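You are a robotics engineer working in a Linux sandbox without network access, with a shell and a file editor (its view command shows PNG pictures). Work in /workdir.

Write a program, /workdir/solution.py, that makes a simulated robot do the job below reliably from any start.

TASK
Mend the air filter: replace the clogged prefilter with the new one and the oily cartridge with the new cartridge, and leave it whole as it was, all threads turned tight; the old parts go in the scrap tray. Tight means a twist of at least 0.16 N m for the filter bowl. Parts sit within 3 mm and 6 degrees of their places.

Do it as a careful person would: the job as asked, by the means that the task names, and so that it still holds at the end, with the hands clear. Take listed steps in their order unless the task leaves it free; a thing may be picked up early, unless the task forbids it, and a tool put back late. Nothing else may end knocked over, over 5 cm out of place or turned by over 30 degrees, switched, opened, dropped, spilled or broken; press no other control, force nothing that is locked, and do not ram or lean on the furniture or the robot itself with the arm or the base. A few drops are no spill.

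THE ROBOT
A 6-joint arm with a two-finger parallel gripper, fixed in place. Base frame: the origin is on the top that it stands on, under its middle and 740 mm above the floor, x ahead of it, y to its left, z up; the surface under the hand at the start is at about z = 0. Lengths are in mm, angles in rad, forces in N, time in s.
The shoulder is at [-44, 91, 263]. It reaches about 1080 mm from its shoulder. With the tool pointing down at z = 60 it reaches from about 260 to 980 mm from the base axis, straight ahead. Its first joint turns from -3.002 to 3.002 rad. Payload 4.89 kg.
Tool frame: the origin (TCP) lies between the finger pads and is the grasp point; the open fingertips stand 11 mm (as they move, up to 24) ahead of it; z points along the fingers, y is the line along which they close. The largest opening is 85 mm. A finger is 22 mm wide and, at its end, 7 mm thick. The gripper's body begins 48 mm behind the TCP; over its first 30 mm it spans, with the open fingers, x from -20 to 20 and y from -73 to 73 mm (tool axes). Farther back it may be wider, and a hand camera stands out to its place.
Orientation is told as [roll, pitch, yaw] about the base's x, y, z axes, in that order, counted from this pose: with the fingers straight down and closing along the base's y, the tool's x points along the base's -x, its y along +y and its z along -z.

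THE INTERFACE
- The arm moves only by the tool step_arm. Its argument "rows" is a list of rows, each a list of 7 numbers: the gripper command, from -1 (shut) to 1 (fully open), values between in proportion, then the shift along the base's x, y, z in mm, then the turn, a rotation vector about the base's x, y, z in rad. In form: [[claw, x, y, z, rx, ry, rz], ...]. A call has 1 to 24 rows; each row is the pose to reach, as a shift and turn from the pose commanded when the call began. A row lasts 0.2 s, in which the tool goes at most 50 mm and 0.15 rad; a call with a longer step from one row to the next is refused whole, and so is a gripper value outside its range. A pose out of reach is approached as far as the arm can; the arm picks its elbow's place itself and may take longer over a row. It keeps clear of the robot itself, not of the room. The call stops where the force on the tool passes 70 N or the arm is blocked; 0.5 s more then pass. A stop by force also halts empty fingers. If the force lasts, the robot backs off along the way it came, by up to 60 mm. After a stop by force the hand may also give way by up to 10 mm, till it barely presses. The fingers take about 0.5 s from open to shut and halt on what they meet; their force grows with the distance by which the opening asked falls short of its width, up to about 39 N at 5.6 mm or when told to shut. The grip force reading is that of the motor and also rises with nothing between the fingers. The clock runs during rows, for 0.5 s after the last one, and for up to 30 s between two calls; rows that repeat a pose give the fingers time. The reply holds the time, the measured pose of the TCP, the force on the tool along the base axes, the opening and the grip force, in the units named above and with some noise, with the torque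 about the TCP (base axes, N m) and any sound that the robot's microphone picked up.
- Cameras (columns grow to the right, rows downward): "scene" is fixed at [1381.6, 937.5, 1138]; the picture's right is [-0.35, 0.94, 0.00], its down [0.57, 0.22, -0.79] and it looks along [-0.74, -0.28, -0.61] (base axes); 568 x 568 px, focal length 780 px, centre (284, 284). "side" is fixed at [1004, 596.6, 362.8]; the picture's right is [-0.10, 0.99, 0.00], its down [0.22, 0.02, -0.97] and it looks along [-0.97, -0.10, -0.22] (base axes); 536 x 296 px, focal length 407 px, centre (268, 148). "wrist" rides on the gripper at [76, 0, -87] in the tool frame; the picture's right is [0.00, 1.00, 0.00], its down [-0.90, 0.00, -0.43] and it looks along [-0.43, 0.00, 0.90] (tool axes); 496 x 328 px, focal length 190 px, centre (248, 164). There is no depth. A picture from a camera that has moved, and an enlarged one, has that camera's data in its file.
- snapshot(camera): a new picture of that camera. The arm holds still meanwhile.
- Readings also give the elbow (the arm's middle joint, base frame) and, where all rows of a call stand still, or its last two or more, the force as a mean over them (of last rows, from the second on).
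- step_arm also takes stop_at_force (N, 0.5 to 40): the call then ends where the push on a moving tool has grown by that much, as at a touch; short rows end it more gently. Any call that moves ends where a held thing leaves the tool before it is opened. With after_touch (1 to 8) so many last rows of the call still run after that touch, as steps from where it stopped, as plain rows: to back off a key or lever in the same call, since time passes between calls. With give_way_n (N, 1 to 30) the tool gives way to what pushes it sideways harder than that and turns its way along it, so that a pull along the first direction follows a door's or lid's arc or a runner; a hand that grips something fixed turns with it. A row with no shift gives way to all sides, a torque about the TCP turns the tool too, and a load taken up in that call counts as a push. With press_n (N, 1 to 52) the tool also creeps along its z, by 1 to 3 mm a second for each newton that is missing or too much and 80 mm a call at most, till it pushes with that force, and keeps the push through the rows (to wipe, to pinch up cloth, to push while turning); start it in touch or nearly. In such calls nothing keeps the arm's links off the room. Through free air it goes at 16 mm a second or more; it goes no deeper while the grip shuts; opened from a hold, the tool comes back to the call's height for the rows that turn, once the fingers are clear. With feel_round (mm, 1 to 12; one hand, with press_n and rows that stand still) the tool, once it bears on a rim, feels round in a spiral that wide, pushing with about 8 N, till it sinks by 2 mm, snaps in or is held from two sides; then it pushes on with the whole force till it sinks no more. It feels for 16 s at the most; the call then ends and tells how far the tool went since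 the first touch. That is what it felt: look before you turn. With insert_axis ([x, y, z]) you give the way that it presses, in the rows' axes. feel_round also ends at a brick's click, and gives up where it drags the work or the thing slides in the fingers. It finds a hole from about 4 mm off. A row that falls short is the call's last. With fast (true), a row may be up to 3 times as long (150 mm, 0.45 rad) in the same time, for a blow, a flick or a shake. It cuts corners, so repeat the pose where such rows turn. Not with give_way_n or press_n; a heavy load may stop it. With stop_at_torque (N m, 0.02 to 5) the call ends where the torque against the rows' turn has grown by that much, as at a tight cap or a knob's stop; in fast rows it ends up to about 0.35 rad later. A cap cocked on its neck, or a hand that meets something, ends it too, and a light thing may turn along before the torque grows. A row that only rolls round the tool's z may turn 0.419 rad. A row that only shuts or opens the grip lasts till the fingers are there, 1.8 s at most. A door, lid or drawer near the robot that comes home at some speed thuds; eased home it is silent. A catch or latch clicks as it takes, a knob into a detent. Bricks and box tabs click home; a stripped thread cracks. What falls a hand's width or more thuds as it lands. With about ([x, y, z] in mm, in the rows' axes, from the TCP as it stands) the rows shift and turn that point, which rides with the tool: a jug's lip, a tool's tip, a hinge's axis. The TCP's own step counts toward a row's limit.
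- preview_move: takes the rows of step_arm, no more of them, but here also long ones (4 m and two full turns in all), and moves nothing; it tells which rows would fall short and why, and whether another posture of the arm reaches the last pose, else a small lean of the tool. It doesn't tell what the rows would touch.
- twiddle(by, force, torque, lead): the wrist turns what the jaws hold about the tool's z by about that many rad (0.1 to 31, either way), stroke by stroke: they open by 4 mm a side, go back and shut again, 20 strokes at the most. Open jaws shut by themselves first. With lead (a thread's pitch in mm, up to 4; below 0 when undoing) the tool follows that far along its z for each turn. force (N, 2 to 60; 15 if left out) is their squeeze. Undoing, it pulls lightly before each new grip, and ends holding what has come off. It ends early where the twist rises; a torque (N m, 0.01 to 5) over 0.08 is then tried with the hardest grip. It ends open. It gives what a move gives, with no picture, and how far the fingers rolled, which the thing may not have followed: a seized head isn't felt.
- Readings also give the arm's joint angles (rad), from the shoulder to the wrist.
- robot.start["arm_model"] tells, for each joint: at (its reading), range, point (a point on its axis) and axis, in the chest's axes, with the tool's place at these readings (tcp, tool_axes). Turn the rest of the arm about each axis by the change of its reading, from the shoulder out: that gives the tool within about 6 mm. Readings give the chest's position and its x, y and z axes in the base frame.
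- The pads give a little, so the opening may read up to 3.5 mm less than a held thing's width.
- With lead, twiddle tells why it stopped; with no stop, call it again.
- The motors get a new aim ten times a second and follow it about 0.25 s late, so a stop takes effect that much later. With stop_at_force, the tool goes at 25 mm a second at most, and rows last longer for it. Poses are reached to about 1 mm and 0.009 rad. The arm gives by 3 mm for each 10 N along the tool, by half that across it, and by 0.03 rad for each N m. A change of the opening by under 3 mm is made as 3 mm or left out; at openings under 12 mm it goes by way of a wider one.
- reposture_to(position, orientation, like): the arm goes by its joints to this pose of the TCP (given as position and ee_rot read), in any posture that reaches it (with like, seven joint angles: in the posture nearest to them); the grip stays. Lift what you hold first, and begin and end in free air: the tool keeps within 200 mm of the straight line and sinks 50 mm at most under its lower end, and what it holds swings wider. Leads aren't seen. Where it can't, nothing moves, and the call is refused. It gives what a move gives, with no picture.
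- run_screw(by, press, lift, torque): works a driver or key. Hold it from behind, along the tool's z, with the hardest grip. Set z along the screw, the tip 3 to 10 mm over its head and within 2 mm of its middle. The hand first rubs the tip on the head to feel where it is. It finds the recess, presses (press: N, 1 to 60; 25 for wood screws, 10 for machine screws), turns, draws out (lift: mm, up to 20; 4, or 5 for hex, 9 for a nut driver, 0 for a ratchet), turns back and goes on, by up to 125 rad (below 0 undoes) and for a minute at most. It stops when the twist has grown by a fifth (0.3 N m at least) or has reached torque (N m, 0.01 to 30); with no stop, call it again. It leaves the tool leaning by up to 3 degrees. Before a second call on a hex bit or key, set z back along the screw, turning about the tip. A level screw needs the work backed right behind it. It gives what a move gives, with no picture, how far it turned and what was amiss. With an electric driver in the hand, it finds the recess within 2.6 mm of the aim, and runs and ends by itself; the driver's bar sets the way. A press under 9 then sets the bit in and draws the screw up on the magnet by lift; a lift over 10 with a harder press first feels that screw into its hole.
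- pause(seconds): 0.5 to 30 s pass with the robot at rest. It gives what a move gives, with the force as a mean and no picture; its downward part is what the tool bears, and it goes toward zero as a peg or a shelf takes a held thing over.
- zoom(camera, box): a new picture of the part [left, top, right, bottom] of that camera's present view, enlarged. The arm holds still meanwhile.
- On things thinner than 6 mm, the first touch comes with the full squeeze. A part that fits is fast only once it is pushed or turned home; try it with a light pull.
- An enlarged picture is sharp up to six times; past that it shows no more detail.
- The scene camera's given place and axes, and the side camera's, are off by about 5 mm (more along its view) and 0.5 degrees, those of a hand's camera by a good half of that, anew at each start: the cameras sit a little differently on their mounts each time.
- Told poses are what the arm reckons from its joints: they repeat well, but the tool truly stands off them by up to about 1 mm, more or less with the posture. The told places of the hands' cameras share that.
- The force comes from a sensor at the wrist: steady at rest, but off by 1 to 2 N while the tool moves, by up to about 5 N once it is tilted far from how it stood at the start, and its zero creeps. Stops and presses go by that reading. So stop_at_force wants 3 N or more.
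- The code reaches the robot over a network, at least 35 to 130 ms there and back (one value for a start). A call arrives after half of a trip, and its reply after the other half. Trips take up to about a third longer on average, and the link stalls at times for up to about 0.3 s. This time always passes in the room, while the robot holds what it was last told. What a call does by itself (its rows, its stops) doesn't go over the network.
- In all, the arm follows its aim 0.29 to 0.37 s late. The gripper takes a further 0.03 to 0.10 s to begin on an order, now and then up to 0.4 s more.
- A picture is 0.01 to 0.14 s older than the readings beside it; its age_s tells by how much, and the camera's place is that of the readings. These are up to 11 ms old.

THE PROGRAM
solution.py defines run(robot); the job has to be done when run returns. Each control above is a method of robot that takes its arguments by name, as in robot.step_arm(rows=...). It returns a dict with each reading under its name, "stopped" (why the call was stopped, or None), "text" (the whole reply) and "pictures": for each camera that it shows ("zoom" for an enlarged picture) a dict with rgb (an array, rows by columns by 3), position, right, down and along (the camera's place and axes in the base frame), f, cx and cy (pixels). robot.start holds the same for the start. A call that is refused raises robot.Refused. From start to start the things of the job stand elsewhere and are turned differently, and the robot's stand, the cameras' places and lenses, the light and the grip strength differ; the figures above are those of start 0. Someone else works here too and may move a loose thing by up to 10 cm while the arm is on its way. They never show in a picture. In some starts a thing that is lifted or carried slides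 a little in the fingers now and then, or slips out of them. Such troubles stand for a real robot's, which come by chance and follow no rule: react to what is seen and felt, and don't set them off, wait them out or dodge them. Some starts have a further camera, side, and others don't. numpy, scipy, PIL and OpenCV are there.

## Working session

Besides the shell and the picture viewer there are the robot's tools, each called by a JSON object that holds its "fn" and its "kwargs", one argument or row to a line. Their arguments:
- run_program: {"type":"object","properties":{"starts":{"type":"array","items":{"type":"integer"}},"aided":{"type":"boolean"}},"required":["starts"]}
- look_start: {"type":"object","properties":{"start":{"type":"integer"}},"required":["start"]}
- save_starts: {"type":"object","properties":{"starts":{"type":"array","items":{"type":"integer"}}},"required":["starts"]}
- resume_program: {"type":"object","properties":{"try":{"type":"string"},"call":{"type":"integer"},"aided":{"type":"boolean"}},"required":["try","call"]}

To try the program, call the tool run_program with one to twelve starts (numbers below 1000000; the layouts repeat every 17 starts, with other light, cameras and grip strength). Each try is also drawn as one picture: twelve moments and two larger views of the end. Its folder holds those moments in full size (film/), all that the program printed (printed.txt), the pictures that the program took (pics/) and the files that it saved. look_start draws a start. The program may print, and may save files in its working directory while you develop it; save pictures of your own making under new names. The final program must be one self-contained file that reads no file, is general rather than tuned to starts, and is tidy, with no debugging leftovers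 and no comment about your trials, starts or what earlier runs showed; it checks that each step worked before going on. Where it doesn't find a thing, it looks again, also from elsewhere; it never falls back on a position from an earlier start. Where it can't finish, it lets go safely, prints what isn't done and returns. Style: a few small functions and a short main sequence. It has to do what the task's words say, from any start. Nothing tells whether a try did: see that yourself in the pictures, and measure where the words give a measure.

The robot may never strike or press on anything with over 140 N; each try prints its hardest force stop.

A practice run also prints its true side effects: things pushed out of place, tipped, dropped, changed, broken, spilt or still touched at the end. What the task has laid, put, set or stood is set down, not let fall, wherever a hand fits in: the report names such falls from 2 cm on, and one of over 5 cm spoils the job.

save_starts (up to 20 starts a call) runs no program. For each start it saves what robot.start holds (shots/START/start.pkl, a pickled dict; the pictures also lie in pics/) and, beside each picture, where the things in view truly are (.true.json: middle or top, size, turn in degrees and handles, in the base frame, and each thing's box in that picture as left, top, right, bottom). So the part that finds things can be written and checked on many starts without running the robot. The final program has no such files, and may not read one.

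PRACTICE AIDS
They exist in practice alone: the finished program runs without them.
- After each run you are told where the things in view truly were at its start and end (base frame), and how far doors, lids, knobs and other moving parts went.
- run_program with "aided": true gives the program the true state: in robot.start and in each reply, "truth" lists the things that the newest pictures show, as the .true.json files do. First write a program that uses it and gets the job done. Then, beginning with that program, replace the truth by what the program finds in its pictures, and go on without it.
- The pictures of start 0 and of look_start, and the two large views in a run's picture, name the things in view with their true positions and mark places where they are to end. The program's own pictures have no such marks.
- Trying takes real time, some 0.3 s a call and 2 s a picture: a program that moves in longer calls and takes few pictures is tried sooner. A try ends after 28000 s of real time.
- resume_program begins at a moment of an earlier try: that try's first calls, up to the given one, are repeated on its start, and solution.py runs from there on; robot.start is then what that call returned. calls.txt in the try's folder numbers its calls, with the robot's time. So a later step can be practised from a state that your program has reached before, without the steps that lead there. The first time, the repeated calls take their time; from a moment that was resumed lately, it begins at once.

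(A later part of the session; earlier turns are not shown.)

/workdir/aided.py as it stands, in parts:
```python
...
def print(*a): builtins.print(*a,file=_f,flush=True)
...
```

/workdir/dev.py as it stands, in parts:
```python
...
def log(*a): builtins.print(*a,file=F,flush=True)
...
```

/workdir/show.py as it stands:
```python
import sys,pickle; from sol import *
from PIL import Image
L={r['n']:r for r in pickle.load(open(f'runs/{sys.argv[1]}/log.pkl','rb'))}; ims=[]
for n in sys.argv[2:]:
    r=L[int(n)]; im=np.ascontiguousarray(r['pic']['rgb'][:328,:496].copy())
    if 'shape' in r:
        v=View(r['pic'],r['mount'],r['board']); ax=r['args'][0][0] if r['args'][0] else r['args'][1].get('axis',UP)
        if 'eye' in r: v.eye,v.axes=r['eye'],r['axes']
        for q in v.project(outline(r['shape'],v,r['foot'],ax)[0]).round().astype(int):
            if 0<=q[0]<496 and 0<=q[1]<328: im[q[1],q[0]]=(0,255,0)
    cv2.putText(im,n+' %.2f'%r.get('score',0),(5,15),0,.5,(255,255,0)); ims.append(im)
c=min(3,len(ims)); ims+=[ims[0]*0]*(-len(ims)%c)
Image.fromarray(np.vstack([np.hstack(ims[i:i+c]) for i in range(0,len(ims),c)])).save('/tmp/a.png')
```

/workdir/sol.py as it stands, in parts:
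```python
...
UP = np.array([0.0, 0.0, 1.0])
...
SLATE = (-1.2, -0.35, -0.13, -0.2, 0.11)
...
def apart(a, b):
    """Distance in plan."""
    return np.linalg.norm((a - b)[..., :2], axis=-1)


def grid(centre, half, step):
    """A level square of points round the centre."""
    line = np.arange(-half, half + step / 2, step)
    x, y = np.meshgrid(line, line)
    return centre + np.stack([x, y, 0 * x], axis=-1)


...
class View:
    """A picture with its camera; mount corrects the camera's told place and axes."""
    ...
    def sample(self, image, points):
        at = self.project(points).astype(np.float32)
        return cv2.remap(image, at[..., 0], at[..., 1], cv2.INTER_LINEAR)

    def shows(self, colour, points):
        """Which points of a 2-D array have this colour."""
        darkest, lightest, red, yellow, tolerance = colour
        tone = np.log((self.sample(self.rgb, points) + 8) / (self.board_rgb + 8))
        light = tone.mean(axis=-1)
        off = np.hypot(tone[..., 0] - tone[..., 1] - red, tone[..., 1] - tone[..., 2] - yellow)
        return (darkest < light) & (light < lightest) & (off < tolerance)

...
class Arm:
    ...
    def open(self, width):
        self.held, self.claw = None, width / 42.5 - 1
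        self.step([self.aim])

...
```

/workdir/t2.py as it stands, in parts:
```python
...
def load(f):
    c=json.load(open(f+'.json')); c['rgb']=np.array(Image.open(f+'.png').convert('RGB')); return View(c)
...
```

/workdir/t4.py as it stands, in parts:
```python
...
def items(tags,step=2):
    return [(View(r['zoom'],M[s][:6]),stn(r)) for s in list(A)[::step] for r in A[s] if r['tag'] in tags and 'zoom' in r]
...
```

{"fn": "run_program", "kwargs": {
  "starts": [29,30,31,32,36,37,38,40,41,42],
  "aided": true
}}

```text
start 29: the program ran to its end; ended at 436 s after 268 calls; force stops 0; side effects: none; picture: runs/025_start29/film.png
truly, at the start (base frame, mm): new prefilter middle [98.0, 365.0, 23.0], turned -78.0 degrees; new cartridge middle [33.0, 548.0, 23.0], turned -153.0 degrees; baffle middle [173.0, 475.0, 107.0], turned 45.0 degrees; filter bowl middle [173.0, 475.0, 104.0], turned 45.0 degrees; baffle middle [233.0, 534.0, 107.0], turned 45.0 degrees; filter bowl middle [233.0, 534.0, 104.0], turned 45.0 degrees; clogged prefilter middle [173.0, 475.0, 82.0], turned 45.0 degrees; oily cartridge middle [233.0, 534.0, 82.0], turned 45.0 degrees; f scrap top [277.0, 734.0, 10.0], turned 45.0 degrees; filter head middle [203.0, 504.0, 57.0], turned 45.0 degrees; air filter board middle [171.0, 536.0, 3.0], turned 45.0 degrees
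truly, at the end (base frame, mm): new prefilter middle [173.0, 474.0, 82.0], turned -101.0 degrees; new cartridge middle [33.0, 548.0, 23.0], turned -153.0 degrees; baffle middle [173.0, 474.0, 107.0], turned 45.0 degrees; filter bowl middle [173.0, 474.0, 104.0], turned -55.0 degrees; baffle middle [232.0, 533.0, 107.0], turned 45.0 degrees; filter bowl middle [232.0, 533.0, 104.0], turned 45.0 degrees; clogged prefilter middle [259.0, 713.0, 27.0], turned 45.0 degrees; oily cartridge middle [232.0, 533.0, 82.0], turned 45.0 degrees; f scrap top [277.0, 734.0, 10.0], turned 45.0 degrees; filter head middle [203.0, 504.0, 57.0], turned 45.0 degrees; air filter board middle [171.0, 536.0, 3.0], turned 45.0 degrees; scrap tray middle [277.0, 734.0, 20.0], turned 45.0 degrees; air filter leaflet middle [19.0, 756.0, 133.0], turned 44.0 degrees
178 FORCED DROP bowl ['travel', 'rise', 'go']
179 Trying again: the bowl slipped out of the fingers.
HALF DONE
calls 268 t 435.6

start 30: the program ran to its end; ended at 512 s after 495 calls; force stops 0; side effects: none; picture: runs/025_start30/film.png
truly, at the start (base frame, mm): new prefilter middle [646.0, -272.0, 23.0], turned -40.0 degrees; new cartridge middle [352.0, -354.0, 23.0], turned 69.0 degrees; baffle middle [392.0, -213.0, 107.0], turned 180.0 degrees; filter bowl middle [392.0, -213.0, 104.0], turned 180.0 degrees; baffle middle [308.0, -213.0, 107.0], turned 180.0 degrees; filter bowl middle [308.0, -213.0, 104.0], turned 180.0 degrees; clogged prefilter middle [392.0, -213.0, 82.0], turned 180.0 degrees; oily cartridge middle [308.0, -213.0, 82.0], turned 180.0 degrees; air filter leaflet middle [321.0, -525.0, 133.0], turned 178.0 degrees; filter head middle [350.0, -213.0, 57.0], turned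 180.0 degrees; air filter board middle [350.0, -258.0, 3.0], turned 180.0 degrees; scrap tray middle [135.0, -323.0, 20.0], turned 180.0 degrees
truly, at the end (base frame, mm): new prefilter middle [393.0, -213.0, 82.0], turned -174.0 degrees; new cartridge middle [352.0, -354.0, 23.0], turned 69.0 degrees; baffle middle [540.0, -321.0, 13.0], turned -56.0 degrees; filter bowl middle [555.0, -207.0, 54.0], turned -76.0 degrees; baffle middle [308.0, -213.0, 107.0], turned -180.0 degrees; filter bowl middle [308.0, -213.0, 104.0], turned -180.0 degrees; clogged prefilter middle [162.0, -317.0, 27.0], turned -7.0 degrees; oily cartridge middle [308.0, -213.0, 82.0], turned -180.0 degrees; filter head middle [350.0, -213.0, 57.0], turned -180.0 degrees; air filter board middle [350.0, -258.0, 3.0], turned -180.0 degrees; air filter leaflet middle [321.0, -525.0, 133.0], turned 178.0 degrees; scrap tray middle [135.0, -323.0, 20.0], turned -180.0 degrees
97 FORCED DROP baffle ['travel', 'rise', 'go']
98 Trying again: the baffle slipped out of the fingers.
201 Trying again: the new prefilter is not where it was.
245 Trying again: the baffle is not where it was.
303 Trying again: the baffle was not found.
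351 Trying again: the baffle is not where it was.
409 Trying again: the baffle was not found.
437 Trying again: the baffle is not where it was.
495 Stopped, because the baffle was not found. Not done: replace the prefilter, replace the cartridge.
calls 495 t 511.5

start 31: the program ran to its end; ended at 457 s after 276 calls; force stops 0; side effects: none; picture: runs/025_start31/film.png
truly, at the start (base frame, mm): new prefilter middle [106.0, 399.0, 23.0], turned -131.0 degrees; new cartridge middle [122.0, 558.0, 23.0], turned -144.0 degrees; baffle middle [173.0, 474.0, 107.0], turned 45.0 degrees; filter bowl middle [173.0, 474.0, 104.0], turned 45.0 degrees; baffle middle [233.0, 534.0, 107.0], turned 45.0 degrees; filter bowl middle [233.0, 534.0, 104.0], turned 45.0 degrees; clogged prefilter middle [173.0, 474.0, 82.0], turned 45.0 degrees; oily cartridge middle [233.0, 534.0, 82.0], turned 45.0 degrees; f scrap top [277.0, 734.0, 10.0], turned 45.0 degrees
truly, at the end (base frame, mm): new prefilter middle [174.0, 474.0, 82.0], turned -131.0 degrees; new cartridge middle [123.0, 558.0, 23.0], turned -144.0 degrees; baffle middle [174.0, 475.0, 107.0], turned 45.0 degrees; filter bowl middle [174.0, 475.0, 104.0], turned 168.0 degrees; baffle middle [233.0, 534.0, 107.0], turned 45.0 degrees; filter bowl middle [233.0, 534.0, 104.0], turned 45.0 degrees; clogged prefilter middle [262.0, 713.0, 27.0], turned 45.0 degrees; oily cartridge middle [233.0, 534.0, 82.0], turned 45.0 degrees; f scrap top [278.0, 734.0, 10.0], turned 45.0 degrees; filter head middle [204.0, 504.0, 57.0], turned 45.0 degrees; air filter board middle [171.0, 536.0, 3.0], turned 45.0 degrees; scrap tray middle [278.0, 734.0, 20.0], turned 45.0 degrees; air filter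 leaflet middle [7.0, 753.0, 133.0], turned 45.0 degrees
172 FORCED DROP bowl ['travel', 'rise', 'go']
173 Trying again: the bowl slipped out of the fingers.
HALF DONE
calls 276 t 457.1

start 32: the program ran to its end; ended at 426 s after 453 calls; force stops 0; side effects: none; picture: runs/025_start32/film.png
truly, at the start (base frame, mm): new prefilter middle [33.0, 375.0, 23.0], turned 151.0 degrees; new cartridge middle [47.0, 530.0, 23.0], turned 107.0 degrees; baffle middle [173.0, 475.0, 107.0], turned 45.0 degrees; filter bowl middle [173.0, 475.0, 104.0], turned 45.0 degrees; baffle middle [233.0, 534.0, 107.0], turned 45.0 degrees; filter bowl middle [233.0, 534.0, 104.0], turned 45.0 degrees; clogged prefilter middle [173.0, 475.0, 82.0], turned 45.0 degrees; oily cartridge middle [233.0, 534.0, 82.0], turned 45.0 degrees; f scrap top [277.0, 734.0, 10.0], turned 45.0 degrees; filter head middle [203.0, 504.0, 57.0], turned 45.0 degrees; air filter board middle [171.0, 536.0, 3.0], turned 45.0 degrees
truly, at the end (base frame, mm): new prefilter middle [173.0, 474.0, 82.0], turned 115.0 degrees; new cartridge middle [47.0, 530.0, 23.0], turned 107.0 degrees; baffle middle [-195.0, 519.0, 7.0], turned -154.0 degrees; filter bowl middle [352.0, 618.0, 54.0], turned 143.0 degrees; baffle middle [233.0, 534.0, 107.0], turned 45.0 degrees; filter bowl middle [233.0, 534.0, 104.0], turned 45.0 degrees; clogged prefilter middle [261.0, 713.0, 27.0], turned 45.0 degrees; oily cartridge middle [233.0, 534.0, 82.0], turned 45.0 degrees; f scrap top [277.0, 734.0, 10.0], turned 45.0 degrees; filter head middle [203.0, 504.0, 57.0], turned 45.0 degrees; air filter board middle [171.0, 536.0, 3.0], turned 45.0 degrees; scrap tray middle [277.0, 734.0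, 20.0], turned 45.0 degrees; air filter leaflet middle [52.0, 793.0, 133.0], turned 42.0 degrees
161 Trying again: the baffle slipped out of the fingers.
220 Trying again: the baffle was not found.
279 Trying again: the baffle was not found.
337 Trying again: the baffle was not found.
395 Trying again: the baffle was not found.
453 Stopped, because the baffle was not found. Not done: replace the prefilter, replace the cartridge.
calls 453 t 425.8

start 36: the program ran to its end; ended at 454 s after 282 calls; force stops 0; side effects: none; picture: runs/025_start36/film.png
truly, at the start (base frame, mm): new prefilter middle [443.0, -296.0, 23.0], turned 140.0 degrees; new cartridge middle [381.0, -477.0, 23.0], turned 18.0 degrees; baffle middle [263.0, -508.0, 107.0], turned -90.0 degrees; filter bowl middle [263.0, -508.0, 104.0], turned -90.0 degrees; baffle middle [263.0, -592.0, 107.0], turned -90.0 degrees; filter bowl middle [263.0, -592.0, 104.0], turned -90.0 degrees; clogged prefilter middle [263.0, -508.0, 82.0], turned -90.0 degrees; oily cartridge middle [263.0, -592.0, 82.0], turned -90.0 degrees; f scrap top [373.0, -765.0, 10.0], turned -90.0 degrees; filter head middle [263.0, -550.0, 57.0], turned -90.0 degrees; air filter board middle [308.0, -550.0, 3.0], turned -90.0 degrees
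truly, at the end (base frame, mm): new prefilter middle [263.0, -508.0, 82.0], turned 56.0 degrees; new cartridge middle [381.0, -477.0, 23.0], turned 18.0 degrees; baffle middle [263.0, -507.0, 107.0], turned -89.0 degrees; filter bowl middle [263.0, -507.0, 104.0], turned -177.0 degrees; baffle middle [263.0, -591.0, 107.0], turned -90.0 degrees; filter bowl middle [263.0, -591.0, 104.0], turned -90.0 degrees; clogged prefilter middle [371.0, -782.0, 27.0], turned -90.0 degrees; oily cartridge middle [263.0, -591.0, 82.0], turned -90.0 degrees; f scrap top [373.0, -765.0, 10.0], turned -90.0 degrees; filter head middle [263.0, -549.0, 57.0], turned -90.0 degrees; air filter board middle [308.0, -550.0, 3.0], turned -90.0 degrees; air filter leaflet middle [569.0, -551.0, 133.0], turned -90.0 degrees; scrap tray middle [373.0, -765.0, 20.0], turned -90.0 degrees
138 Trying again: the hand cannot get at the new prefilter.
152 FORCED DROP new prefilter ['travel', 'rise', 'go']
153 Trying again: the new prefilter slipped out of the fingers.
HALF DONE
calls 282 t 453.8

start 37: the program ran to its end; ended at 445 s after 279 calls; force stops 0; side effects: none; picture: runs/025_start37/film.png
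truly, at the start (base frame, mm): new prefilter middle [84.0, 364.0, 23.0], turned 95.0 degrees; new cartridge middle [16.0, 532.0, 23.0], turned 174.0 degrees; baffle middle [173.0, 475.0, 107.0], turned 45.0 degrees; filter bowl middle [173.0, 475.0, 104.0], turned 45.0 degrees; baffle middle [233.0, 534.0, 107.0], turned 45.0 degrees; filter bowl middle [233.0, 534.0, 104.0], turned 45.0 degrees; clogged prefilter middle [173.0, 475.0, 82.0], turned 45.0 degrees; oily cartridge middle [233.0, 534.0, 82.0], turned 45.0 degrees; f scrap top [277.0, 734.0, 10.0], turned 45.0 degrees; air filter leaflet middle [-3.0, 737.0, 133.0], turned 43.0 degrees; air filter board middle [171.0, 536.0, 3.0], turned 45.0 degrees; filter head middle [203.0, 504.0, 57.0], turned 45.0 degrees
truly, at the end (base frame, mm): new prefilter middle [174.0, 475.0, 82.0], turned 69.0 degrees; new cartridge middle [16.0, 533.0, 23.0], turned 174.0 degrees; baffle middle [173.0, 475.0, 107.0], turned 45.0 degrees; filter bowl middle [173.0, 475.0, 104.0], turned -64.0 degrees; baffle middle [233.0, 534.0, 107.0], turned 45.0 degrees; filter bowl middle [233.0, 534.0, 104.0], turned 45.0 degrees; clogged prefilter middle [260.0, 713.0, 27.0], turned 45.0 degrees; oily cartridge middle [233.0, 534.0, 82.0], turned 45.0 degrees; f scrap top [277.0, 734.0, 10.0], turned 45.0 degrees; filter head middle [203.0, 504.0, 57.0], turned 45.0 degrees; air filter board middle [171.0, 536.0, 3.0], turned 45.0 degrees; air filter leaflet middle [-3.0, 737.0, 133.0], turned 43.0 degrees; scrap tray middle [277.0, 734.0, 20.0], turned 45.0 degrees
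135 Trying again: the new prefilter is not where it was.
189 FORCED DROP bowl ['travel', 'rise', 'go']
190 Trying again: the bowl slipped out of the fingers.
HALF DONE
calls 279 t 445.0

start 38: the program ran to its end; ended at 440 s after 272 calls; force stops 0; side effects: none; picture: runs/025_start38/film.png
truly, at the start (base frame, mm): new prefilter middle [64.0, 355.0, 23.0], turned 68.0 degrees; new cartridge middle [-74.0, 477.0, 23.0], turned 148.0 degrees; baffle middle [173.0, 475.0, 107.0], turned 45.0 degrees; filter bowl middle [173.0, 475.0, 104.0], turned 45.0 degrees; baffle middle [233.0, 534.0, 107.0], turned 45.0 degrees; filter bowl middle [233.0, 534.0, 104.0], turned 45.0 degrees; clogged prefilter middle [173.0, 475.0, 82.0], turned 45.0 degrees; oily cartridge middle [233.0, 534.0, 82.0], turned 45.0 degrees; f scrap top [277.0, 734.0, 10.0], turned 45.0 degrees; filter head middle [203.0, 504.0, 57.0], turned 45.0 degrees; air filter board middle [171.0, 536.0, 3.0], turned 45.0 degrees; air filter leaflet middle [-1.0, 751.0, 133.0], turned 45.0 degrees; scrap tray middle [277.0, 734.0, 20.0], turned 45.0 degrees
truly, at the end (base frame, mm): new prefilter middle [174.0, 474.0, 82.0], turned 33.0 degrees; new cartridge middle [-74.0, 477.0, 23.0], turned 148.0 degrees; baffle middle [174.0, 474.0, 107.0], turned 45.0 degrees; filter bowl middle [174.0, 474.0, 104.0], turned -57.0 degrees; baffle middle [233.0, 534.0, 107.0], turned 45.0 degrees; filter bowl middle [233.0, 534.0, 104.0], turned 45.0 degrees; clogged prefilter middle [261.0, 713.0, 27.0], turned 45.0 degrees; oily cartridge middle [233.0, 534.0, 82.0], turned 45.0 degrees; f scrap top [277.0, 734.0, 10.0], turned 45.0 degrees; filter head middle [203.0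, 504.0, 57.0], turned 45.0 degrees; air filter board middle [171.0, 536.0, 3.0], turned 45.0 degrees; scrap tray middle [277.0, 734.0, 20.0], turned 45.0 degrees; air filter leaflet middle [-1.0, 751.0, 133.0], turned 45.0 degrees
182 FORCED DROP bowl ['travel', 'rise', 'go']
183 Trying again: the bowl slipped out of the fingers.
HALF DONE
calls 272 t 440.1

start 40: the program ran to its end; ended at 451 s after 267 calls; force stops 0; side effects: none; picture: runs/025_start40/film.png
truly, at the start (base frame, mm): new prefilter middle [165.0, -322.0, 23.0], turned 88.0 degrees; new cartridge middle [354.0, -367.0, 23.0], turned 159.0 degrees; baffle middle [213.0, -458.0, 107.0], turned -90.0 degrees; filter bowl middle [213.0, -458.0, 104.0], turned -90.0 degrees; baffle middle [213.0, -542.0, 107.0], turned -90.0 degrees; filter bowl middle [213.0, -542.0, 104.0], turned -90.0 degrees; clogged prefilter middle [213.0, -458.0, 82.0], turned -90.0 degrees; oily cartridge middle [213.0, -542.0, 82.0], turned -90.0 degrees; f scrap top [323.0, -715.0, 10.0], turned -90.0 degrees; filter head middle [213.0, -500.0, 57.0], turned -90.0 degrees; air filter board middle [258.0, -500.0, 3.0], turned -90.0 degrees; scrap tray middle [323.0, -715.0, 20.0], turned -90.0 degrees; air filter leaflet middle [524.0, -494.0, 133.0], turned -89.0 degrees
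truly, at the end (base frame, mm): new prefilter middle [213.0, -459.0, 82.0], turned 67.0 degrees; new cartridge middle [354.0, -367.0, 23.0], turned 159.0 degrees; baffle middle [213.0, -459.0, 107.0], turned -90.0 degrees; filter bowl middle [213.0, -459.0, 104.0], turned -163.0 degrees; baffle middle [213.0, -543.0, 107.0], turned -90.0 degrees; filter bowl middle [213.0, -543.0, 104.0], turned -90.0 degrees; clogged prefilter middle [321.0, -733.0, 27.0], turned -90.0 degrees; oily cartridge middle [213.0, -543.0, 82.0], turned -90.0 degrees; f scrap top [323.0, -715.0, 10.0], turned -90.0 degrees; filter head middle [213.0, -501.0, 57.0], turned -90.0 degrees; air filter board middle [258.0, -500.0, 3.0], turned -90.0 degrees; air filter leaflet middle [524.0, -494.0, 133.0], turned -89.0 degrees; scrap tray middle [323.0, -715.0, 20.0], turned -90.0 degrees
139 FORCED DROP new prefilter ['travel', 'rise', 'go']
140 Trying again: the new prefilter slipped out of the fingers.
HALF DONE
calls 267 t 450.9

start 41: the program ran to its end; ended at 508 s after 320 calls; force stops 0; side effects: none; picture: runs/025_start41/film.png
truly, at the start (base frame, mm): new prefilter middle [571.0, -240.0, 23.0], turned 30.0 degrees; new cartridge middle [391.0, -399.0, 23.0], turned -150.0 degrees; baffle middle [392.0, -263.0, 107.0], turned 180.0 degrees; filter bowl middle [392.0, -263.0, 104.0], turned 180.0 degrees; baffle middle [308.0, -263.0, 107.0], turned 180.0 degrees; filter bowl middle [308.0, -263.0, 104.0], turned 180.0 degrees; clogged prefilter middle [392.0, -263.0, 82.0], turned -180.0 degrees; oily cartridge middle [308.0, -263.0, 82.0], turned -180.0 degrees; f scrap top [135.0, -373.0, 10.0], turned 180.0 degrees; scrap tray middle [135.0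, -373.0, 20.0], turned 180.0 degrees; air filter leaflet middle [340.0, -573.0, 133.0], turned 179.0 degrees; filter head middle [350.0, -263.0, 57.0], turned 180.0 degrees; air filter board middle [350.0, -308.0, 3.0], turned 180.0 degrees
truly, at the end (base frame, mm): new prefilter middle [392.0, -263.0, 82.0], turned -94.0 degrees; new cartridge middle [393.0, -400.0, 23.0], turned -150.0 degrees; baffle middle [392.0, -263.0, 107.0], turned -180.0 degrees; filter bowl middle [392.0, -263.0, 104.0], turned -144.0 degrees; baffle middle [308.0, -263.0, 107.0], turned -180.0 degrees; filter bowl middle [308.0, -263.0, 104.0], turned -180.0 degrees; clogged prefilter middle [162.0, -370.0, 27.0], turned 0.0 degrees; oily cartridge middle [308.0, -263.0, 82.0], turned -180.0 degrees; f scrap top [135.0, -373.0, 10.0], turned 180.0 degrees; filter head middle [350.0, -263.0, 57.0], turned -180.0 degrees; air filter board middle [350.0, -308.0, 3.0], turned 180.0 degrees; air filter leaflet middle [340.0, -573.0, 133.0], turned 179.0 degrees; scrap tray middle [135.0, -373.0, 20.0], turned 180.0 degrees
205 FORCED DROP bowl ['travel', 'rise', 'go']
206 Trying again: the bowl slipped out of the fingers.
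HALF DONE
calls 320 t 508.0

start 42: the program ran to its end; ended at 466 s after 354 calls; force stops 0; side effects: none; picture: runs/025_start42/film.png
truly, at the start (base frame, mm): new prefilter middle [52.0, 423.0, 23.0], turned -140.0 degrees; new cartridge middle [148.0, 585.0, 23.0], turned -172.0 degrees; baffle middle [173.0, 475.0, 107.0], turned 45.0 degrees; filter bowl middle [173.0, 475.0, 104.0], turned 45.0 degrees; baffle middle [233.0, 534.0, 107.0], turned 45.0 degrees; filter bowl middle [233.0, 534.0, 104.0], turned 45.0 degrees; clogged prefilter middle [173.0, 475.0, 82.0], turned 45.0 degrees; oily cartridge middle [233.0, 534.0, 82.0], turned 45.0 degrees; f scrap top [277.0, 734.0, 10.0], turned 45.0 degrees; air filter leaflet middle [-49.0, 695.0, 133.0], turned 42.0 degrees; filter head middle [203.0, 504.0, 57.0], turned 45.0 degrees; air filter board middle [171.0, 536.0, 3.0], turned 45.0 degrees
truly, at the end (base frame, mm): new prefilter middle [174.0, 474.0, 82.0], turned -173.0 degrees; new cartridge middle [148.0, 585.0, 23.0], turned -172.0 degrees; baffle middle [174.0, 474.0, 107.0], turned 41.0 degrees; filter bowl middle [174.0, 474.0, 104.0], turned -50.0 degrees; baffle middle [233.0, 534.0, 107.0], turned 45.0 degrees; filter bowl middle [233.0, 534.0, 104.0], turned 45.0 degrees; clogged prefilter middle [262.0, 714.0, 27.0], turned 45.0 degrees; oily cartridge middle [233.0, 534.0, 82.0], turned 45.0 degrees; f scrap top [277.0, 734.0, 10.0], turned 45.0 degrees; filter head middle [203.0, 504.0, 57.0], turned 45.0 degrees; air filter board middle [171.0, 536.0, 3.0], turned 45.0 degrees; air filter leaflet middle [-49.0, 695.0, 133.0], turned 42.0 degrees; scrap tray middle [277.0, 734.0, 20.0],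 turned 45.0 degrees
129 FORCED DROP baffle ['travel', 'rise', 'go']
130 Trying again: the baffle slipped out of the fingers.
HALF DONE
calls 354 t 466.4
```

```bash
cd /workdir && grep -c "confirm foot.*axis" runs/025_*/out.txt | tr '\n' ' '; echo; awk '$1>=156 && $1<=175' runs/025_start32/out.txt | cut -c1-210; echo; grep -E " S .*'baffle'" runs/025_start30/out.txt | grep -v sight_post | awk '$1>=236 && $1<360' | cut -c1-190 | head -12; python3 - <<'EOF'
import pickle
for d in ('025_start32','025_start30'):
    L=pickle.load(open(f'/workdir/runs/{d}/log.pkl','rb'))
    for r in L[::-1]:
        t=[t for t in r['truth'] or [] if t['name']=='baffle' and t['centre'][2]<40]
        if t: print(d,r['n'],t); break
    print([r['n'] for r in L if r['tag'].endswith('snapshot') and r['n']>160][:8])
EOF
```

```text
runs/025_start29/out.txt:0 runs/025_start30/out.txt:0 runs/025_start31/out.txt:0 runs/025_start32/out.txt:0 runs/025_start36/out.txt:0 runs/025_start37/out.txt:0 runs/025_start38/out.txt:0 runs/025_start40/out.txt:0 runs/025_start41/out.txt:2 runs/025_start42/out.txt:0 
156 S mount>fetch>pick_up>take_from_bench>confirm foot [ -8.42 455.52   6.  ] moved [-0.15  0.15] score 0.47 ('baffle', array([ 0.58, -0.48]), 0)
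157 M mount>fetch>pick_up>take_from_bench>go 4  t 252.2 [-7.8, 455.4, 57.4] [-0.001, -0.002, 1.375] F [1.2, -0.3, 0.0] T 0.0 w 40.0 j 0.049   
158 M mount>fetch>pick_up>take_from_bench>touch 6 {'stop_at_force': 8} t 254.2 [-8.2, 455.4, 34.0] [-0.001, -0.002, 1.375] F [0.9, -0.6, 0.1] T 0.01 w 40.0 j 0.051   
159 M mount>fetch>pick_up>take_from_bench>close_on 1  t 255.3 [-8.3, 455.4, 34.0] [-0.001, -0.002, 1.375] F [1.2, -0.2, 0.4] T 0.01 w 20.8 j 0.051   
160 S mount>sight_held foot [ -7.87 455.32   6.  ] moved [ 0.55 -0.2 ] score 0.34 ('baffle', array([0.13, 0.32]), 0)
161 M mount>sight_post>travel>rise>go 11  t 257.6 [-8.2, 455.5, 192.1] [-0.001, -0.002, 1.375] F [1.2, -0.2, -0.2] T 0.0 w 0.0 j 0.051 STOP stopped in row 9: the held thing left the tool; the commanded pose is 
161 SAY Trying again: the baffle slipped out of the fingers.
163 M mount>fetch>pick_up>locate>overviews>look_down_on>travel>go 11  t 260.6 [149.3, 557.6, 340.0] [-0.002, -0.004, 2.353] F [0.5, -0.9, 0.0] T 0.0 w 0.0 j -1.182   
164 P mount>fetch>pick_up>locate>overviews>look_down_on>snapshot
165 S mount>fetch>pick_up>locate>examine foot [269.57 508.98   6.  ] moved [-1.6   3.05] score 0.15 ('baffle', array([ 36.57, -25.02]), 0)
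166 S mount>fetch>pick_up>locate>examine foot [253.17 493.68   6.  ] moved [0.   5.75] score 0.12 ('baffle', array([ 20.17, -40.32]), 0)
167 S mount>fetch>pick_up>locate>examine foot [188.45 433.63   6.  ] moved [-2.7  7.7] score 0.10 ('new prefilter', array([ 15.45, -40.37]), 0)
168 S mount>fetch>pick_up>locate>examine foot [223.31 453.33   6.  ] moved [ 0.15 -4.6 ] score 0.08 ('new prefilter', array([ 50.31, -20.67]), 0)
169 S mount>fetch>pick_up>locate>examine foot [290.12 535.58   6.  ] moved [ 0.95 -2.35] score 0.12 ('baffle', array([57.12,  1.58]), 0)
170 S mount>fetch>pick_up>locate>examine foot [-41.44 688.81   0.  ] moved [-1.1 -3.8] score 0.25 ('air filter leaflet', array([ -93.44, -104.19]), 0)
172 M mount>fetch>pick_up>locate>overviews>look_down_on>travel>go 20  t 266.3 [242.7, 464.1, 339.8] [0.004, -0.002, -0.377] F [0.4, -0.1, -0.1] T 0.0 w 0.0 j 1.302   
173 M mount>fetch>pick_up>locate>overviews>look_down_on>travel>go 6  t 268.2 [257.3, 450.0, 340.0] [0.004, 0.002, -0.782] F [0.5, -0.1, 0.3] T 0.0 w 0.0 j 1.662   
174 P mount>fetch>pick_up>locate>overviews>look_down_on>snapshot
175 S mount>fetch>pick_up>locate>examine foot [268.38 509.89   6.  ] moved [-2.85  3.95] score 0.14 ('baffle', array([ 35.38, -24.11]), 0)

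245 S mount>fetch>pick_up>take_from_bench>confirm foot [ 539.93 -319.35    6.  ] moved [0.  0.6] score 0.54 ('baffle', array([-0.07,  1.65]), 0)
250 S mount>fetch>pick_up>locate>examine foot [ 541.16 -319.29    6.  ] moved [ 5.25 -3.35] score 0.54 ('baffle', array([1.16, 1.71]), 0)
270 S mount>fetch>pick_up>locate>examine foot [ 270.59 -209.98    6.  ] moved [ 8.65 -8.05] score 0.19 ('baffle', array([-37.41,   3.02]), 0)
273 S mount>fetch>pick_up>locate>examine foot [102.68 -59.9    0.  ] moved [-7.3  5.9] score 0.06 ('baffle', array([-205.32,  153.1 ]), 0)
279 S mount>fetch>pick_up>locate>examine foot [ 540.28 -318.65    6.  ] moved [ 2.4 -4.7] score 0.54 ('baffle', array([0.28, 2.35]), 0)
280 S mount>fetch>pick_up>locate>examine foot [ 135.37 -106.      6.  ] moved [7.45 3.95] score 0.05 ('baffle', array([-172.63,  107.  ]), 0)
282 S mount>fetch>pick_up>locate>examine foot [ 247.75 -205.79    6.  ] moved [-6.15 -3.85] score 0.22 ('baffle', array([-60.25,   7.21]), 0)
287 S mount>fetch>pick_up>locate>examine foot [ 542.74 -319.79    6.  ] moved [ 4.8 -1.8] score 0.59 ('baffle', array([2.74, 1.21]), 0)
295 S mount>fetch>pick_up>locate>examine foot [ 542.78 -319.83    6.  ] moved [ 4.85 -1.85] score 0.60 ('baffle', array([2.78, 1.17]), 0)
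300 S mount>fetch>pick_up>locate>examine foot [ 266.8  -224.31    6.  ] moved [2.85 7.65] score 0.21 ('baffle', array([-41.2 , -11.31]), 0)
312 S mount>fetch>pick_up>locate>examine foot [ 539.64 -319.53    6.  ] moved [ 3.7  -3.55] score 0.39 ('baffle', array([-0.36,  1.47]), 0)
319 S mount>fetch>pick_up>locate>examine foot [ 541.25 -319.24    6.  ] moved [ 7.35 -5.3 ] score 0.57 ('baffle', array([1.25, 1.76]), 0)
025_start32 453 [{'name': 'baffle', 'centre': [-195.0, 519.0, 7.0], 'size': [34.0, 34.0, 14.0], 'yaw': -154.0, 'tilt': 180, 'foot_top_z': [0.0, 15.0]}]
[164, 174, 182, 192, 201, 211, 223, 233]
025_start30 495 [{'name': 'baffle', 'centre': [540.0, -321.0, 13.0], 'size': [34.0, 34.0, 14.0], 'yaw': -56.0, 'tilt': 0, 'foot_top_z': [6.0, 21.0]}]
[171, 190, 205, 221, 248, 258, 267, 277]
```

```bash
cd /workdir && python3 show.py 025_start30 245 250 279 287 312 319; cp /tmp/a.png /tmp/b.png; grep -E "^(2[0-9][0-9]) " runs/025_start41/out.txt | awk '$1>=206 && $1<262' | grep -v "examine" | cut -c1-220; python3 - <<'EOF'
import pickle,sys
sys.path.insert(0,'/workdir')
from sol import *
L=pickle.load(open('/workdir/runs/025_start30/log.pkl','rb'))
for r in L:
    if r['n'] in (245,250,279,287,312,319):
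        v=View(r['pic'],r['mount'],r['board']); P=grid(r['foot']+6*UP,10.5,1)
        tone=np.log((v.sample(v.rgb,P)+8)/(v.board_rgb+8)).reshape(-1,3)
        print(r['n'],round(v.shows(SLATE,P).mean(),2),np.round(np.percentile(tone.mean(1),[20,50,80]),2),np.round(np.median(tone[:,0]-tone[:,1]),2),np.round(np.median(tone[:,1]-tone[:,2]),2),r['board'])
EOF
```

```text
206 M mount>sight_post>travel>rise>go 14  t 301.5 [554.1, -352.7, 222.8] [0.0, -0.002, -0.984] F [-0.1, 0.2, 0.3] T 0.01 w 0.0 j 0.143  thud 
206 SAY Trying again: the bowl slipped out of the fingers.
208 M mount>fetch>pick_up>locate>overviews>look_down_on>travel>go 9  t 304.1 [349.9, -339.0, 339.8] [0.005, 0.002, -1.569] F [-0.2, 0.7, -0.2] T 0.02 w 0.0 j 0.398   
209 P mount>fetch>pick_up>locate>overviews>look_down_on>snapshot
212 M mount>fetch>pick_up>take_from_bench>open 1  t 308.6 [349.9, -339.0, 339.7] [0.005, 0.002, -1.569] F [-0.1, 0.9, -0.1] T 0.0 w 67.2 j 0.398   
214 M mount>fetch>pick_up>take_from_bench>travel>go 20  t 313.4 [520.5, -409.3, 189.2] [0.001, 0.0, 1.119] F [-0.2, 0.3, 0.6] T 0.01 w 67.2 j -2.065   
215 M mount>fetch>pick_up>take_from_bench>travel>go 3  t 314.8 [520.3, -409.3, 189.1] [0.001, 0.0, 1.119] F [-0.5, 0.3, 1.0] T 0.01 w 67.2 j -2.065   
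216 L mount>fetch>pick_up>take_from_bench>confirm foot [ 542.   -367.16   34.16] axis [-0.43 -0.9  -0.07] score 0.31 ('filter bowl', array([ 0.36,  0.19, -0.17]), 94)
217 M mount>fetch>pick_up>take_from_bench>go 6  t 317.2 [521.6, -409.7, 106.4] [0.001, 0.0, 1.119] F [-0.3, 0.6, 0.7] T 0.02 w 67.2 j -2.063   
218 L mount>fetch>pick_up>take_from_bench>confirm foot [ 541.95 -366.91   34.16] axis [-0.43 -0.9  -0.07] score 0.30 ('filter bowl', array([ 0.31,  0.44, -0.17]), 94)
219 M mount>fetch>pick_up>take_from_bench>go 4  t 319.1 [521.6, -409.7, 106.5] [0.001, 0.0, 1.119] F [-0.2, 0.1, 0.7] T 0.03 w 67.2 j -2.063   
220 M mount>fetch>pick_up>take_from_bench>touch 16 {'stop_at_force': 8} t 323.0 [521.3, -409.9, 33.6] [0.001, 0.0, 1.119] F [0.0, 1.2, 1.0] T 0.03 w 67.2 j -2.063   
221 M mount>fetch>pick_up>take_from_bench>close_on 1  t 324.9 [521.3, -409.8, 33.8] [0.001, 0.0, 1.119] F [-0.2, 0.7, 1.4] T 0.02 w 44.9 j -2.063   
223 M mount>fetch>park>set_down>travel>rise>go 13  t 328.3 [521.4, -409.3, 222.8] [0.001, 0.0, 1.119] F [-0.4, 1.3, -0.7] T 0.0 w 44.9 j -2.063   
224 M mount>fetch>park>set_down>travel>go 15  t 332.1 [290.4, -385.0, 340.1] [0.002, 1.249, 0.004] F [-2.9, -0.5, 0.2] T -0.08 w 44.9 j -0.394   
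225 M mount>fetch>park>set_down>go 10  t 334.8 [290.0, -384.8, 73.4] [0.002, 1.249, 0.004] F [-2.7, -1.4, 0.3] T -0.16 w 44.9 j -0.396   
226 M mount>fetch>park>set_down>touch 16 {'stop_at_force': 4} t 336.6 [290.5, -385.6, 64.3] [0.0, 1.251, 0.004] F [-3.0, -1.6, 0.0] T -0.21 w 44.9 j -0.394 STOP stopped in row 6: the force on the tool changed by as much 
227 M mount>fetch>park>set_down>open 1  t 337.8 [290.6, -385.7, 64.2] [0.0, 1.251, 0.004] F [-3.4, -1.3, 0.5] T -0.17 w 62.8 j -0.394   
228 M mount>fetch>park>set_down>rise>go 17  t 341.9 [290.5, -385.4, 339.8] [0.002, 1.251, 0.004] F [-2.6, -1.5, 0.8] T -0.21 w 62.8 j -0.394   
229 M mount>fetch>pick_up>take_from_bench>open 1  t 343.5 [290.5, -385.4, 339.7] [0.002, 1.251, 0.004] F [-2.7, -1.2, 0.7] T -0.15 w 66.8 j -0.394   
231 M mount>fetch>pick_up>take_from_bench>travel>go 13  t 347.2 [305.7, -385.2, 339.6] [-0.002, 0.0, -0.394] F [0.4, 1.1, 0.7] T 0.01 w 66.8 j -0.904   
232 S mount>fetch>pick_up>take_from_bench>confirm foot [ 305.99 -384.96    6.  ] moved [-0.   -0.05] score 0.65 ('filter bowl', array([-0.01,  0.04]), 0)
233 M mount>fetch>pick_up>take_from_bench>go 9  t 349.9 [306.2, -385.0, 136.9] [-0.002, 0.002, -0.394] F [-0.3, 0.5, 0.7] T 0.02 w 66.8 j -0.904   
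234 S mount>fetch>pick_up>take_from_bench>confirm foot [ 305.94 -385.21    6.  ] moved [-0.05 -0.25] score 0.66 ('filter bowl', array([-0.06, -0.21]), 0)
235 M mount>fetch>pick_up>take_from_bench>go 4  t 351.5 [306.2, -385.0, 137.0] [-0.002, 0.002, -0.394] F [-0.3, 0.6, 0.6] T 0.02 w 66.8 j -0.904   
236 M mount>fetch>pick_up>take_from_bench>touch 16 {'stop_at_force': 8} t 355.4 [306.2, -385.2, 63.9] [-0.002, 0.002, -0.394] F [0.1, 1.1, 0.9] T 0.02 w 66.8 j -0.904   
237 M mount>fetch>pick_up>take_from_bench>close_on 1  t 357.4 [306.2, -385.1, 63.9] [-0.002, 0.0, -0.394] F [0.2, 0.9, 1.4] T 0.01 w 46.8 j -0.904   
238 S mount>sight_held foot [ 305.64 -385.06    6.  ] moved [-0.3   0.15] score 0.61 ('filter bowl', array([-0.36, -0.06]), 0)
239 M mount>sight_post>travel>rise>go 11  t 360.5 [306.1, -384.5, 223.0] [-0.002, 0.0, -0.394] F [0.4, 0.2, -0.5] T 0.0 w 46.8 j -0.904   
240 M mount>sight_post>travel>go 20  t 365.2 [392.1, -262.8, 222.6] [0.002, 0.0, -3.138] F [-0.7, 0.2, 0.7] T 0.01 w 46.8 j 2.149   
241 M mount>sight_post>travel>go 3  t 366.6 [391.9, -262.7, 222.6] [0.002, 0.0, -3.138] F [-0.2, 0.3, 0.2] T 0.01 w 46.8 j 2.147   
242 S mount>sight_post foot [ 392.01 -262.41    0.  ] moved [-0.15  0.2 ] score 0.47 ('new prefilter', array([0.01, 0.59]), 0)
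243 S mount>sight_held foot [ 392.25 -262.13  164.7 ] moved [0.15 0.6 ] score 0.44 ('new prefilter', array([0.25, 0.87]), 0)
244 M mount>go 5  t 368.5 [391.3, -263.1, 175.8] [0.002, 0.0, -3.138] F [0.2, 0.3, 1.2] T 0.01 w 46.8 j 2.145   
245 M mount>screw_on>lower_onto_post>touch 20 {'stop_at_force': 4} t 373.2 [391.4, -263.3, 146.0] [0.002, 0.0, -3.138] F [0.4, 1.1, -0.1] T 0.02 w 46.8 j 2.145   
246 M mount>screw_on>lower_onto_post>touch 20 {'stop_at_force': 4} t 377.7 [392.1, -262.8, 119.3] [-0.002, 0.002, -3.138] F [-0.7, 0.9, 0.3] T 0.03 w 46.8 j 2.145 STOP stopped in row 20: the force on the tool changed by 
247 M mount>screw_on>screw 4  t 379.2 [392.3, -262.9, 120.8] [0.003, 0.0, 2.847] F [0.9, 0.8, -0.1] T 0.02 w 46.8 j 2.449   
248 M mount>screw_on>screw 4  t 380.8 [392.0, -263.0, 120.8] [0.003, 0.002, 2.544] F [0.0, 0.6, 0.3] T 0.02 w 46.8 j 2.749   
249 M mount>screw_on>open 1  t 381.9 [392.0, -263.0, 120.7] [0.003, 0.002, 2.544] F [-0.5, 0.2, 0.9] T 0.01 w 58.8 j 2.749   
250 M mount>screw_on>rewind 20  t 386.7 [391.6, -263.1, 120.7] [0.002, -0.002, -0.939] F [-0.1, 0.2, 0.3] T 0.01 w 58.8 j -0.056   
251 M mount>screw_on>rewind 20  t 391.4 [391.6, -263.0, 121.0] [0.005, -0.002, 1.859] F [-0.5, 0.9, 0.3] T 0.03 w 58.8 j -2.848   
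252 M mount>screw_on>rewind 1  t 392.4 [391.6, -263.0, 121.0] [0.005, -0.002, 1.857] F [-0.8, 1.0, 0.1] T 0.02 w 58.8 j -2.847   
253 M mount>screw_on>close_on 1  t 394.2 [392.1, -262.8, 121.2] [0.004, -0.002, 1.857] F [2.8, 2.5, -0.2] T -0.03 w 46.4 j -2.847   
254 M mount>screw_on>screw 4  t 395.8 [392.0, -262.9, 121.1] [0.003, -0.003, 1.562] F [2.6, 2.9, 3.4] T 0.04 w 46.4 j -2.553   
255 M mount>screw_on>screw 4  t 397.3 [392.1, -262.9, 121.0] [0.003, -0.002, 1.26] F [-0.1, 1.2, 3.2] T 0.06 w 46.4 j -2.25   
256 M mount>screw_on>screw 4  t 398.8 [392.1, -262.9, 120.9] [0.004, -0.002, 0.958] F [-0.5, 1.3, 2.7] T 0.05 w 46.4 j -1.95   
257 M mount>screw_on>screw 4  t 400.4 [392.1, -262.9, 120.8] [0.003, -0.002, 0.658] F [0.1, 0.8, 3.5] T 0.03 w 46.4 j -1.649   
258 M mount>screw_on>screw 4  t 401.9 [392.1, -263.0, 120.7] [0.004, -0.002, 0.361] F [-0.2, 1.6, 3.7] T 0.06 w 46.4 j -1.354   
259 M mount>screw_on>screw 4  t 403.5 [392.0, -263.0, 120.6] [0.004, -0.002, 0.058] F [-0.9, 0.9, 3.4] T 0.05 w 46.4 j -1.051   
260 M mount>screw_on>screw 4  t 405.0 [392.0, -263.0, 120.5] [0.003, -0.001, -0.241] F [-0.2, 0.8, 3.2] T 0.05 w 46.4 j -0.752   
261 M mount>screw_on>screw 4  t 406.5 [392.0, -263.0, 120.5] [0.003, -0.001, -0.543] F [-0.2, 1.1, 3.5] T 0.06 w 46.4 j -0.45   
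245 0.26 [-0.41 -0.25 -0.17] -0.16 -0.21 [129.89258 118.72363  99.21875]
250 0.22 [-0.83 -0.29 -0.19] -0.16 -0.21 [129.89258 118.72363  99.21875]
279 0.25 [-0.41 -0.23 -0.16] -0.16 -0.21 [129.89258 118.72363  99.21875]
287 0.23 [-1.17 -0.26 -0.12] -0.16 -0.21 [129.89258 118.72363  99.21875]
312 0.19 [-1.78 -0.29 -0.17] -0.15 -0.21 [129.89258 118.72363  99.21875]
319 0.19 [-0.67 -0.18 -0.08] -0.16 -0.21 [129.89258 118.72363  99.21875]
```

View /tmp/b.png

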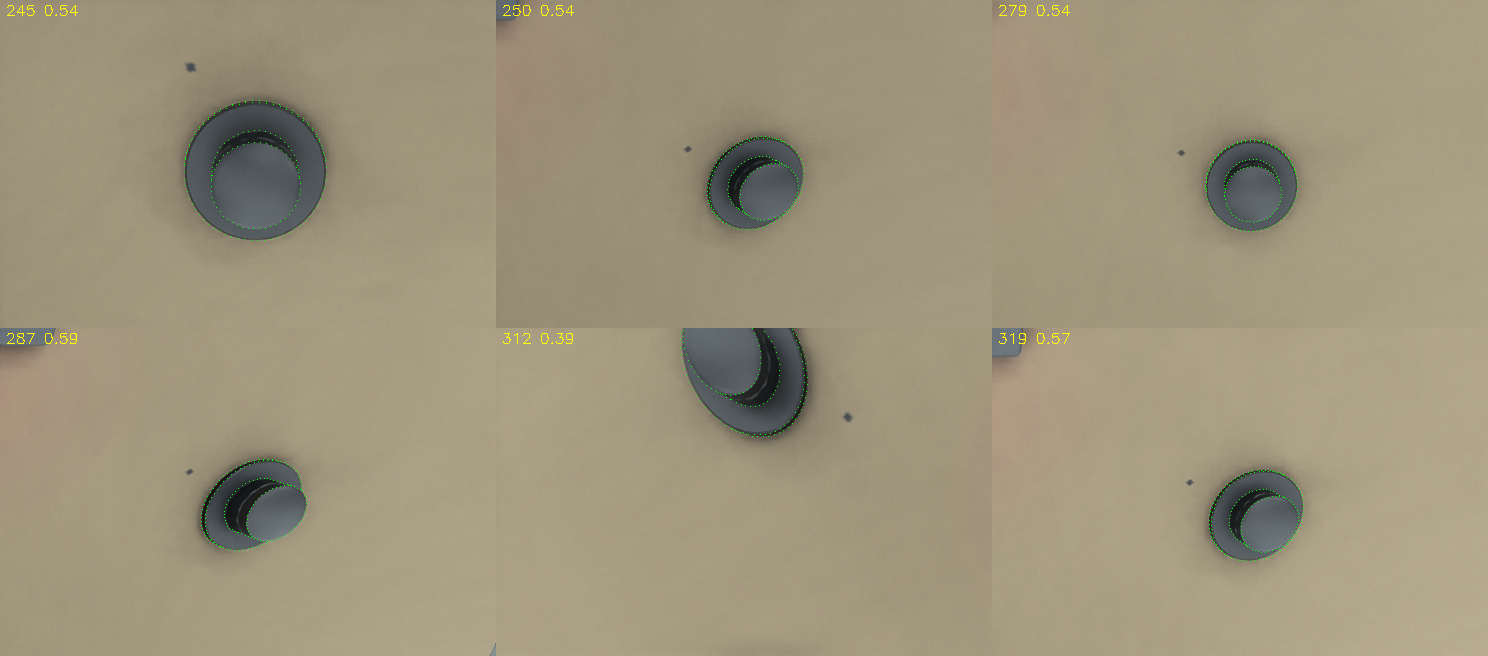

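```bash
cd /workdir && cat > col.py <<'EOF'
import sys,glob,pickle,collections; from sol import *
COL={'new prefilter':(WHITE,13,20),'new cartridge':(RED,13,20),'clogged prefilter':(BROWN,13,20),'oily cartridge':(BLACK,13,20),'baffle':(SLATE,15,6),'filter bowl':(BRASS,6,88)}
S=collections.defaultdict(list)
for d in sorted(sum([glob.glob(f'runs/{k}_*') for k in sys.argv[1:]],[])):
    for r in pickle.load(open(d+'/log.pkl','rb')):
        if 'foot' in r and 'eye' not in r and ('confirm' in r['tag'] or 'examine' in r['tag']) and r['score']>0.33:
            t=[t for t in r['truth'] or [] if t['name'] in COL and apart(np.array(t['centre']),r['foot'])<5 and t['tilt']<5]
            if not t: continue
            n=t[0]['name']; c,rad,h=COL[n]
            if (len(r['shape'])==4)!=(n=='filter bowl') or (r['shape'][0][0]==17.1)!=(n=='baffle'): continue
            v=View(r['pic'],r['mount'],r['board']); P=grid(r['foot']+h*UP,0.7*rad,1)
            tone=np.log((v.sample(v.rgb,P)+8)/(v.board_rgb+8)).reshape(-1,3)
            wide=(c[0]-0.4,c[1]+0.4,c[2],c[3],c[4]*1.3)
            S[n].append((v.shows(c,P).mean(),v.shows(wide,P).mean(),np.median(tone.mean(1)),np.median(tone[:,0]-tone[:,1]),np.median(tone[:,1]-tone[:,2]),max(v.shows((o[0]-0.4,o[1]+0.4,o[2],o[3],o[4]*1.3),P).mean() for k,(o,_,hh) in COL.items() if k!=n and hh==20)))
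for n,v in S.items():
    v=np.array(v); print(n,len(v),'frac',np.sort(v[:,0])[:4].round(2),'wide',np.sort(v[:,1])[:4].round(2),'light',v[:,2].min().round(2),v[:,2].max().round(2),'rg',v[:,3].min().round(2),v[:,3].max().round(2),'gb',v[:,4].min().round(2),v[:,4].max().round(2),'other',v[:,5].max().round(2))
EOF
python3 col.py 018 020 022 025; awk '$1>=130 && $1<=150' runs/025_start36/out.txt | grep -vE "screw|set_down" | cut -c1-200; grep rectangle runs/025_start36/out.txt | head -5
```

```text
new prefilter 122 frac [0.28 0.4  0.43 0.43] wide [0.69 0.7  0.7  0.7 ] light 0.11 0.75 rg -0.2 -0.09 gb -0.22 -0.13 other 0.35
baffle 180 frac [0.18 0.19 0.19 0.2 ] wide [0.78 0.82 0.82 0.82] light -0.83 -0.18 rg -0.17 -0.13 gb -0.22 -0.2 other 1.0
filter bowl 145 frac [0.67 0.74 0.74 0.74] wide [0.84 0.85 0.86 0.86] light -0.37 0.41 rg -0.08 0.12 gb 0.24 0.6 other 0.02
new cartridge 102 frac [0.56 0.64 0.68 0.68] wide [0.57 0.76 0.77 0.78] light -0.75 0.0 rg 0.82 0.89 gb -0.15 -0.13 other 0.0
130 M scrap>pose_over>travel>rise>go 8  t 199.9 [263.2, -506.3, 197.9] [-0.003, 0.0, -1.567] F [-0.2, 0.0, -0.7] T -0.01 w 25.9 j 0.133   
131 M scrap>pose_over>travel>go 11  t 202.9 [371.3, -781.6, 198.5] [-0.003, 0.0, -1.567] F [-0.1, 0.3, -0.3] T 0.01 w 25.9 j 0.218   
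132 P scrap>pose_over>snapshot
138 M mount>fetch>pick_up>take_from_bench>open 1  t 214.9 [371.0, -781.2, 188.9] [0.002, 0.0, -1.567] F [0.2, 0.1, -0.7] T -0.01 w 45.9 j 0.216   
138 SAY Trying again: the hand cannot get at the new prefilter.
140 M mount>fetch>pick_up>locate>overviews>look_down_on>travel>go 15  t 218.7 [339.1, -549.8, 340.0] [-0.004, -0.002, -0.005] F [-0.1, 0.1, -0.4] T -0.01 w 45.9 j -1.316   
141 P mount>fetch>pick_up>locate>overviews>look_down_on>snapshot
142 S mount>fetch>pick_up>locate>examine foot [ 442.54 -294.68    6.  ] moved [-4.6 -7.4] score 0.68 ('new prefilter', array([-0.46,  1.32]), 0)
143 M mount>fetch>pick_up>take_from_bench>open 1  t 219.9 [339.1, -549.8, 340.0] [-0.004, -0.002, -0.005] F [-0.2, 0.4, -0.6] T 0.0 w 45.9 j -1.314   
145 M mount>fetch>pick_up>take_from_bench>travel>go 11  t 222.9 [442.3, -294.1, 189.0] [0.0, -0.002, -0.006] F [0.1, -0.2, -0.5] T 0.0 w 45.9 j -0.934   
146 S mount>fetch>pick_up>take_from_bench>confirm foot [ 442.64 -295.38    6.  ] moved [ 0.1 -0.7] score 0.71 ('new prefilter', array([-0.36,  0.62]), 0)
147 M mount>fetch>pick_up>take_from_bench>go 6  t 224.9 [442.7, -295.5, 76.1] [0.0, -0.002, -0.006] F [0.5, 0.3, 0.1] T 0.01 w 45.9 j -0.934   
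148 S mount>fetch>pick_up>take_from_bench>confirm foot [ 442.29 -295.58    6.  ] moved [-0.35 -0.2 ] score 0.63 ('new prefilter', array([-0.71,  0.42]), 0)
149 M mount>fetch>pick_up>take_from_bench>go 4  t 226.6 [442.7, -295.5, 76.2] [0.0, -0.002, 0.003] F [0.4, 0.3, -0.3] T 0.01 w 45.9 j -0.942   
150 M mount>fetch>pick_up>take_from_bench>touch 9 {'stop_at_force': 8} t 229.1 [442.6, -295.4, 38.9] [0.0, -0.002, 0.003] F [0.3, 0.3, 0.0] T 0.03 w 45.9 j -0.942   
   rectangle [271.5, -549.3, 0.0] [0.0, 1.0, 0.0] [146.0, 60.0]
   rectangle [271.5, -548.3, 0.0] [0.0, 1.0, 0.0] [146.0, 60.0]
   rectangle [307.1, -548.3, 0.0] [0.0, 1.0, 0.0] [618.0, 280.0]
   rectangle [371.1, -759.3, 0.0] [0.0, 1.0, 0.0] [116.0, 92.0]
```

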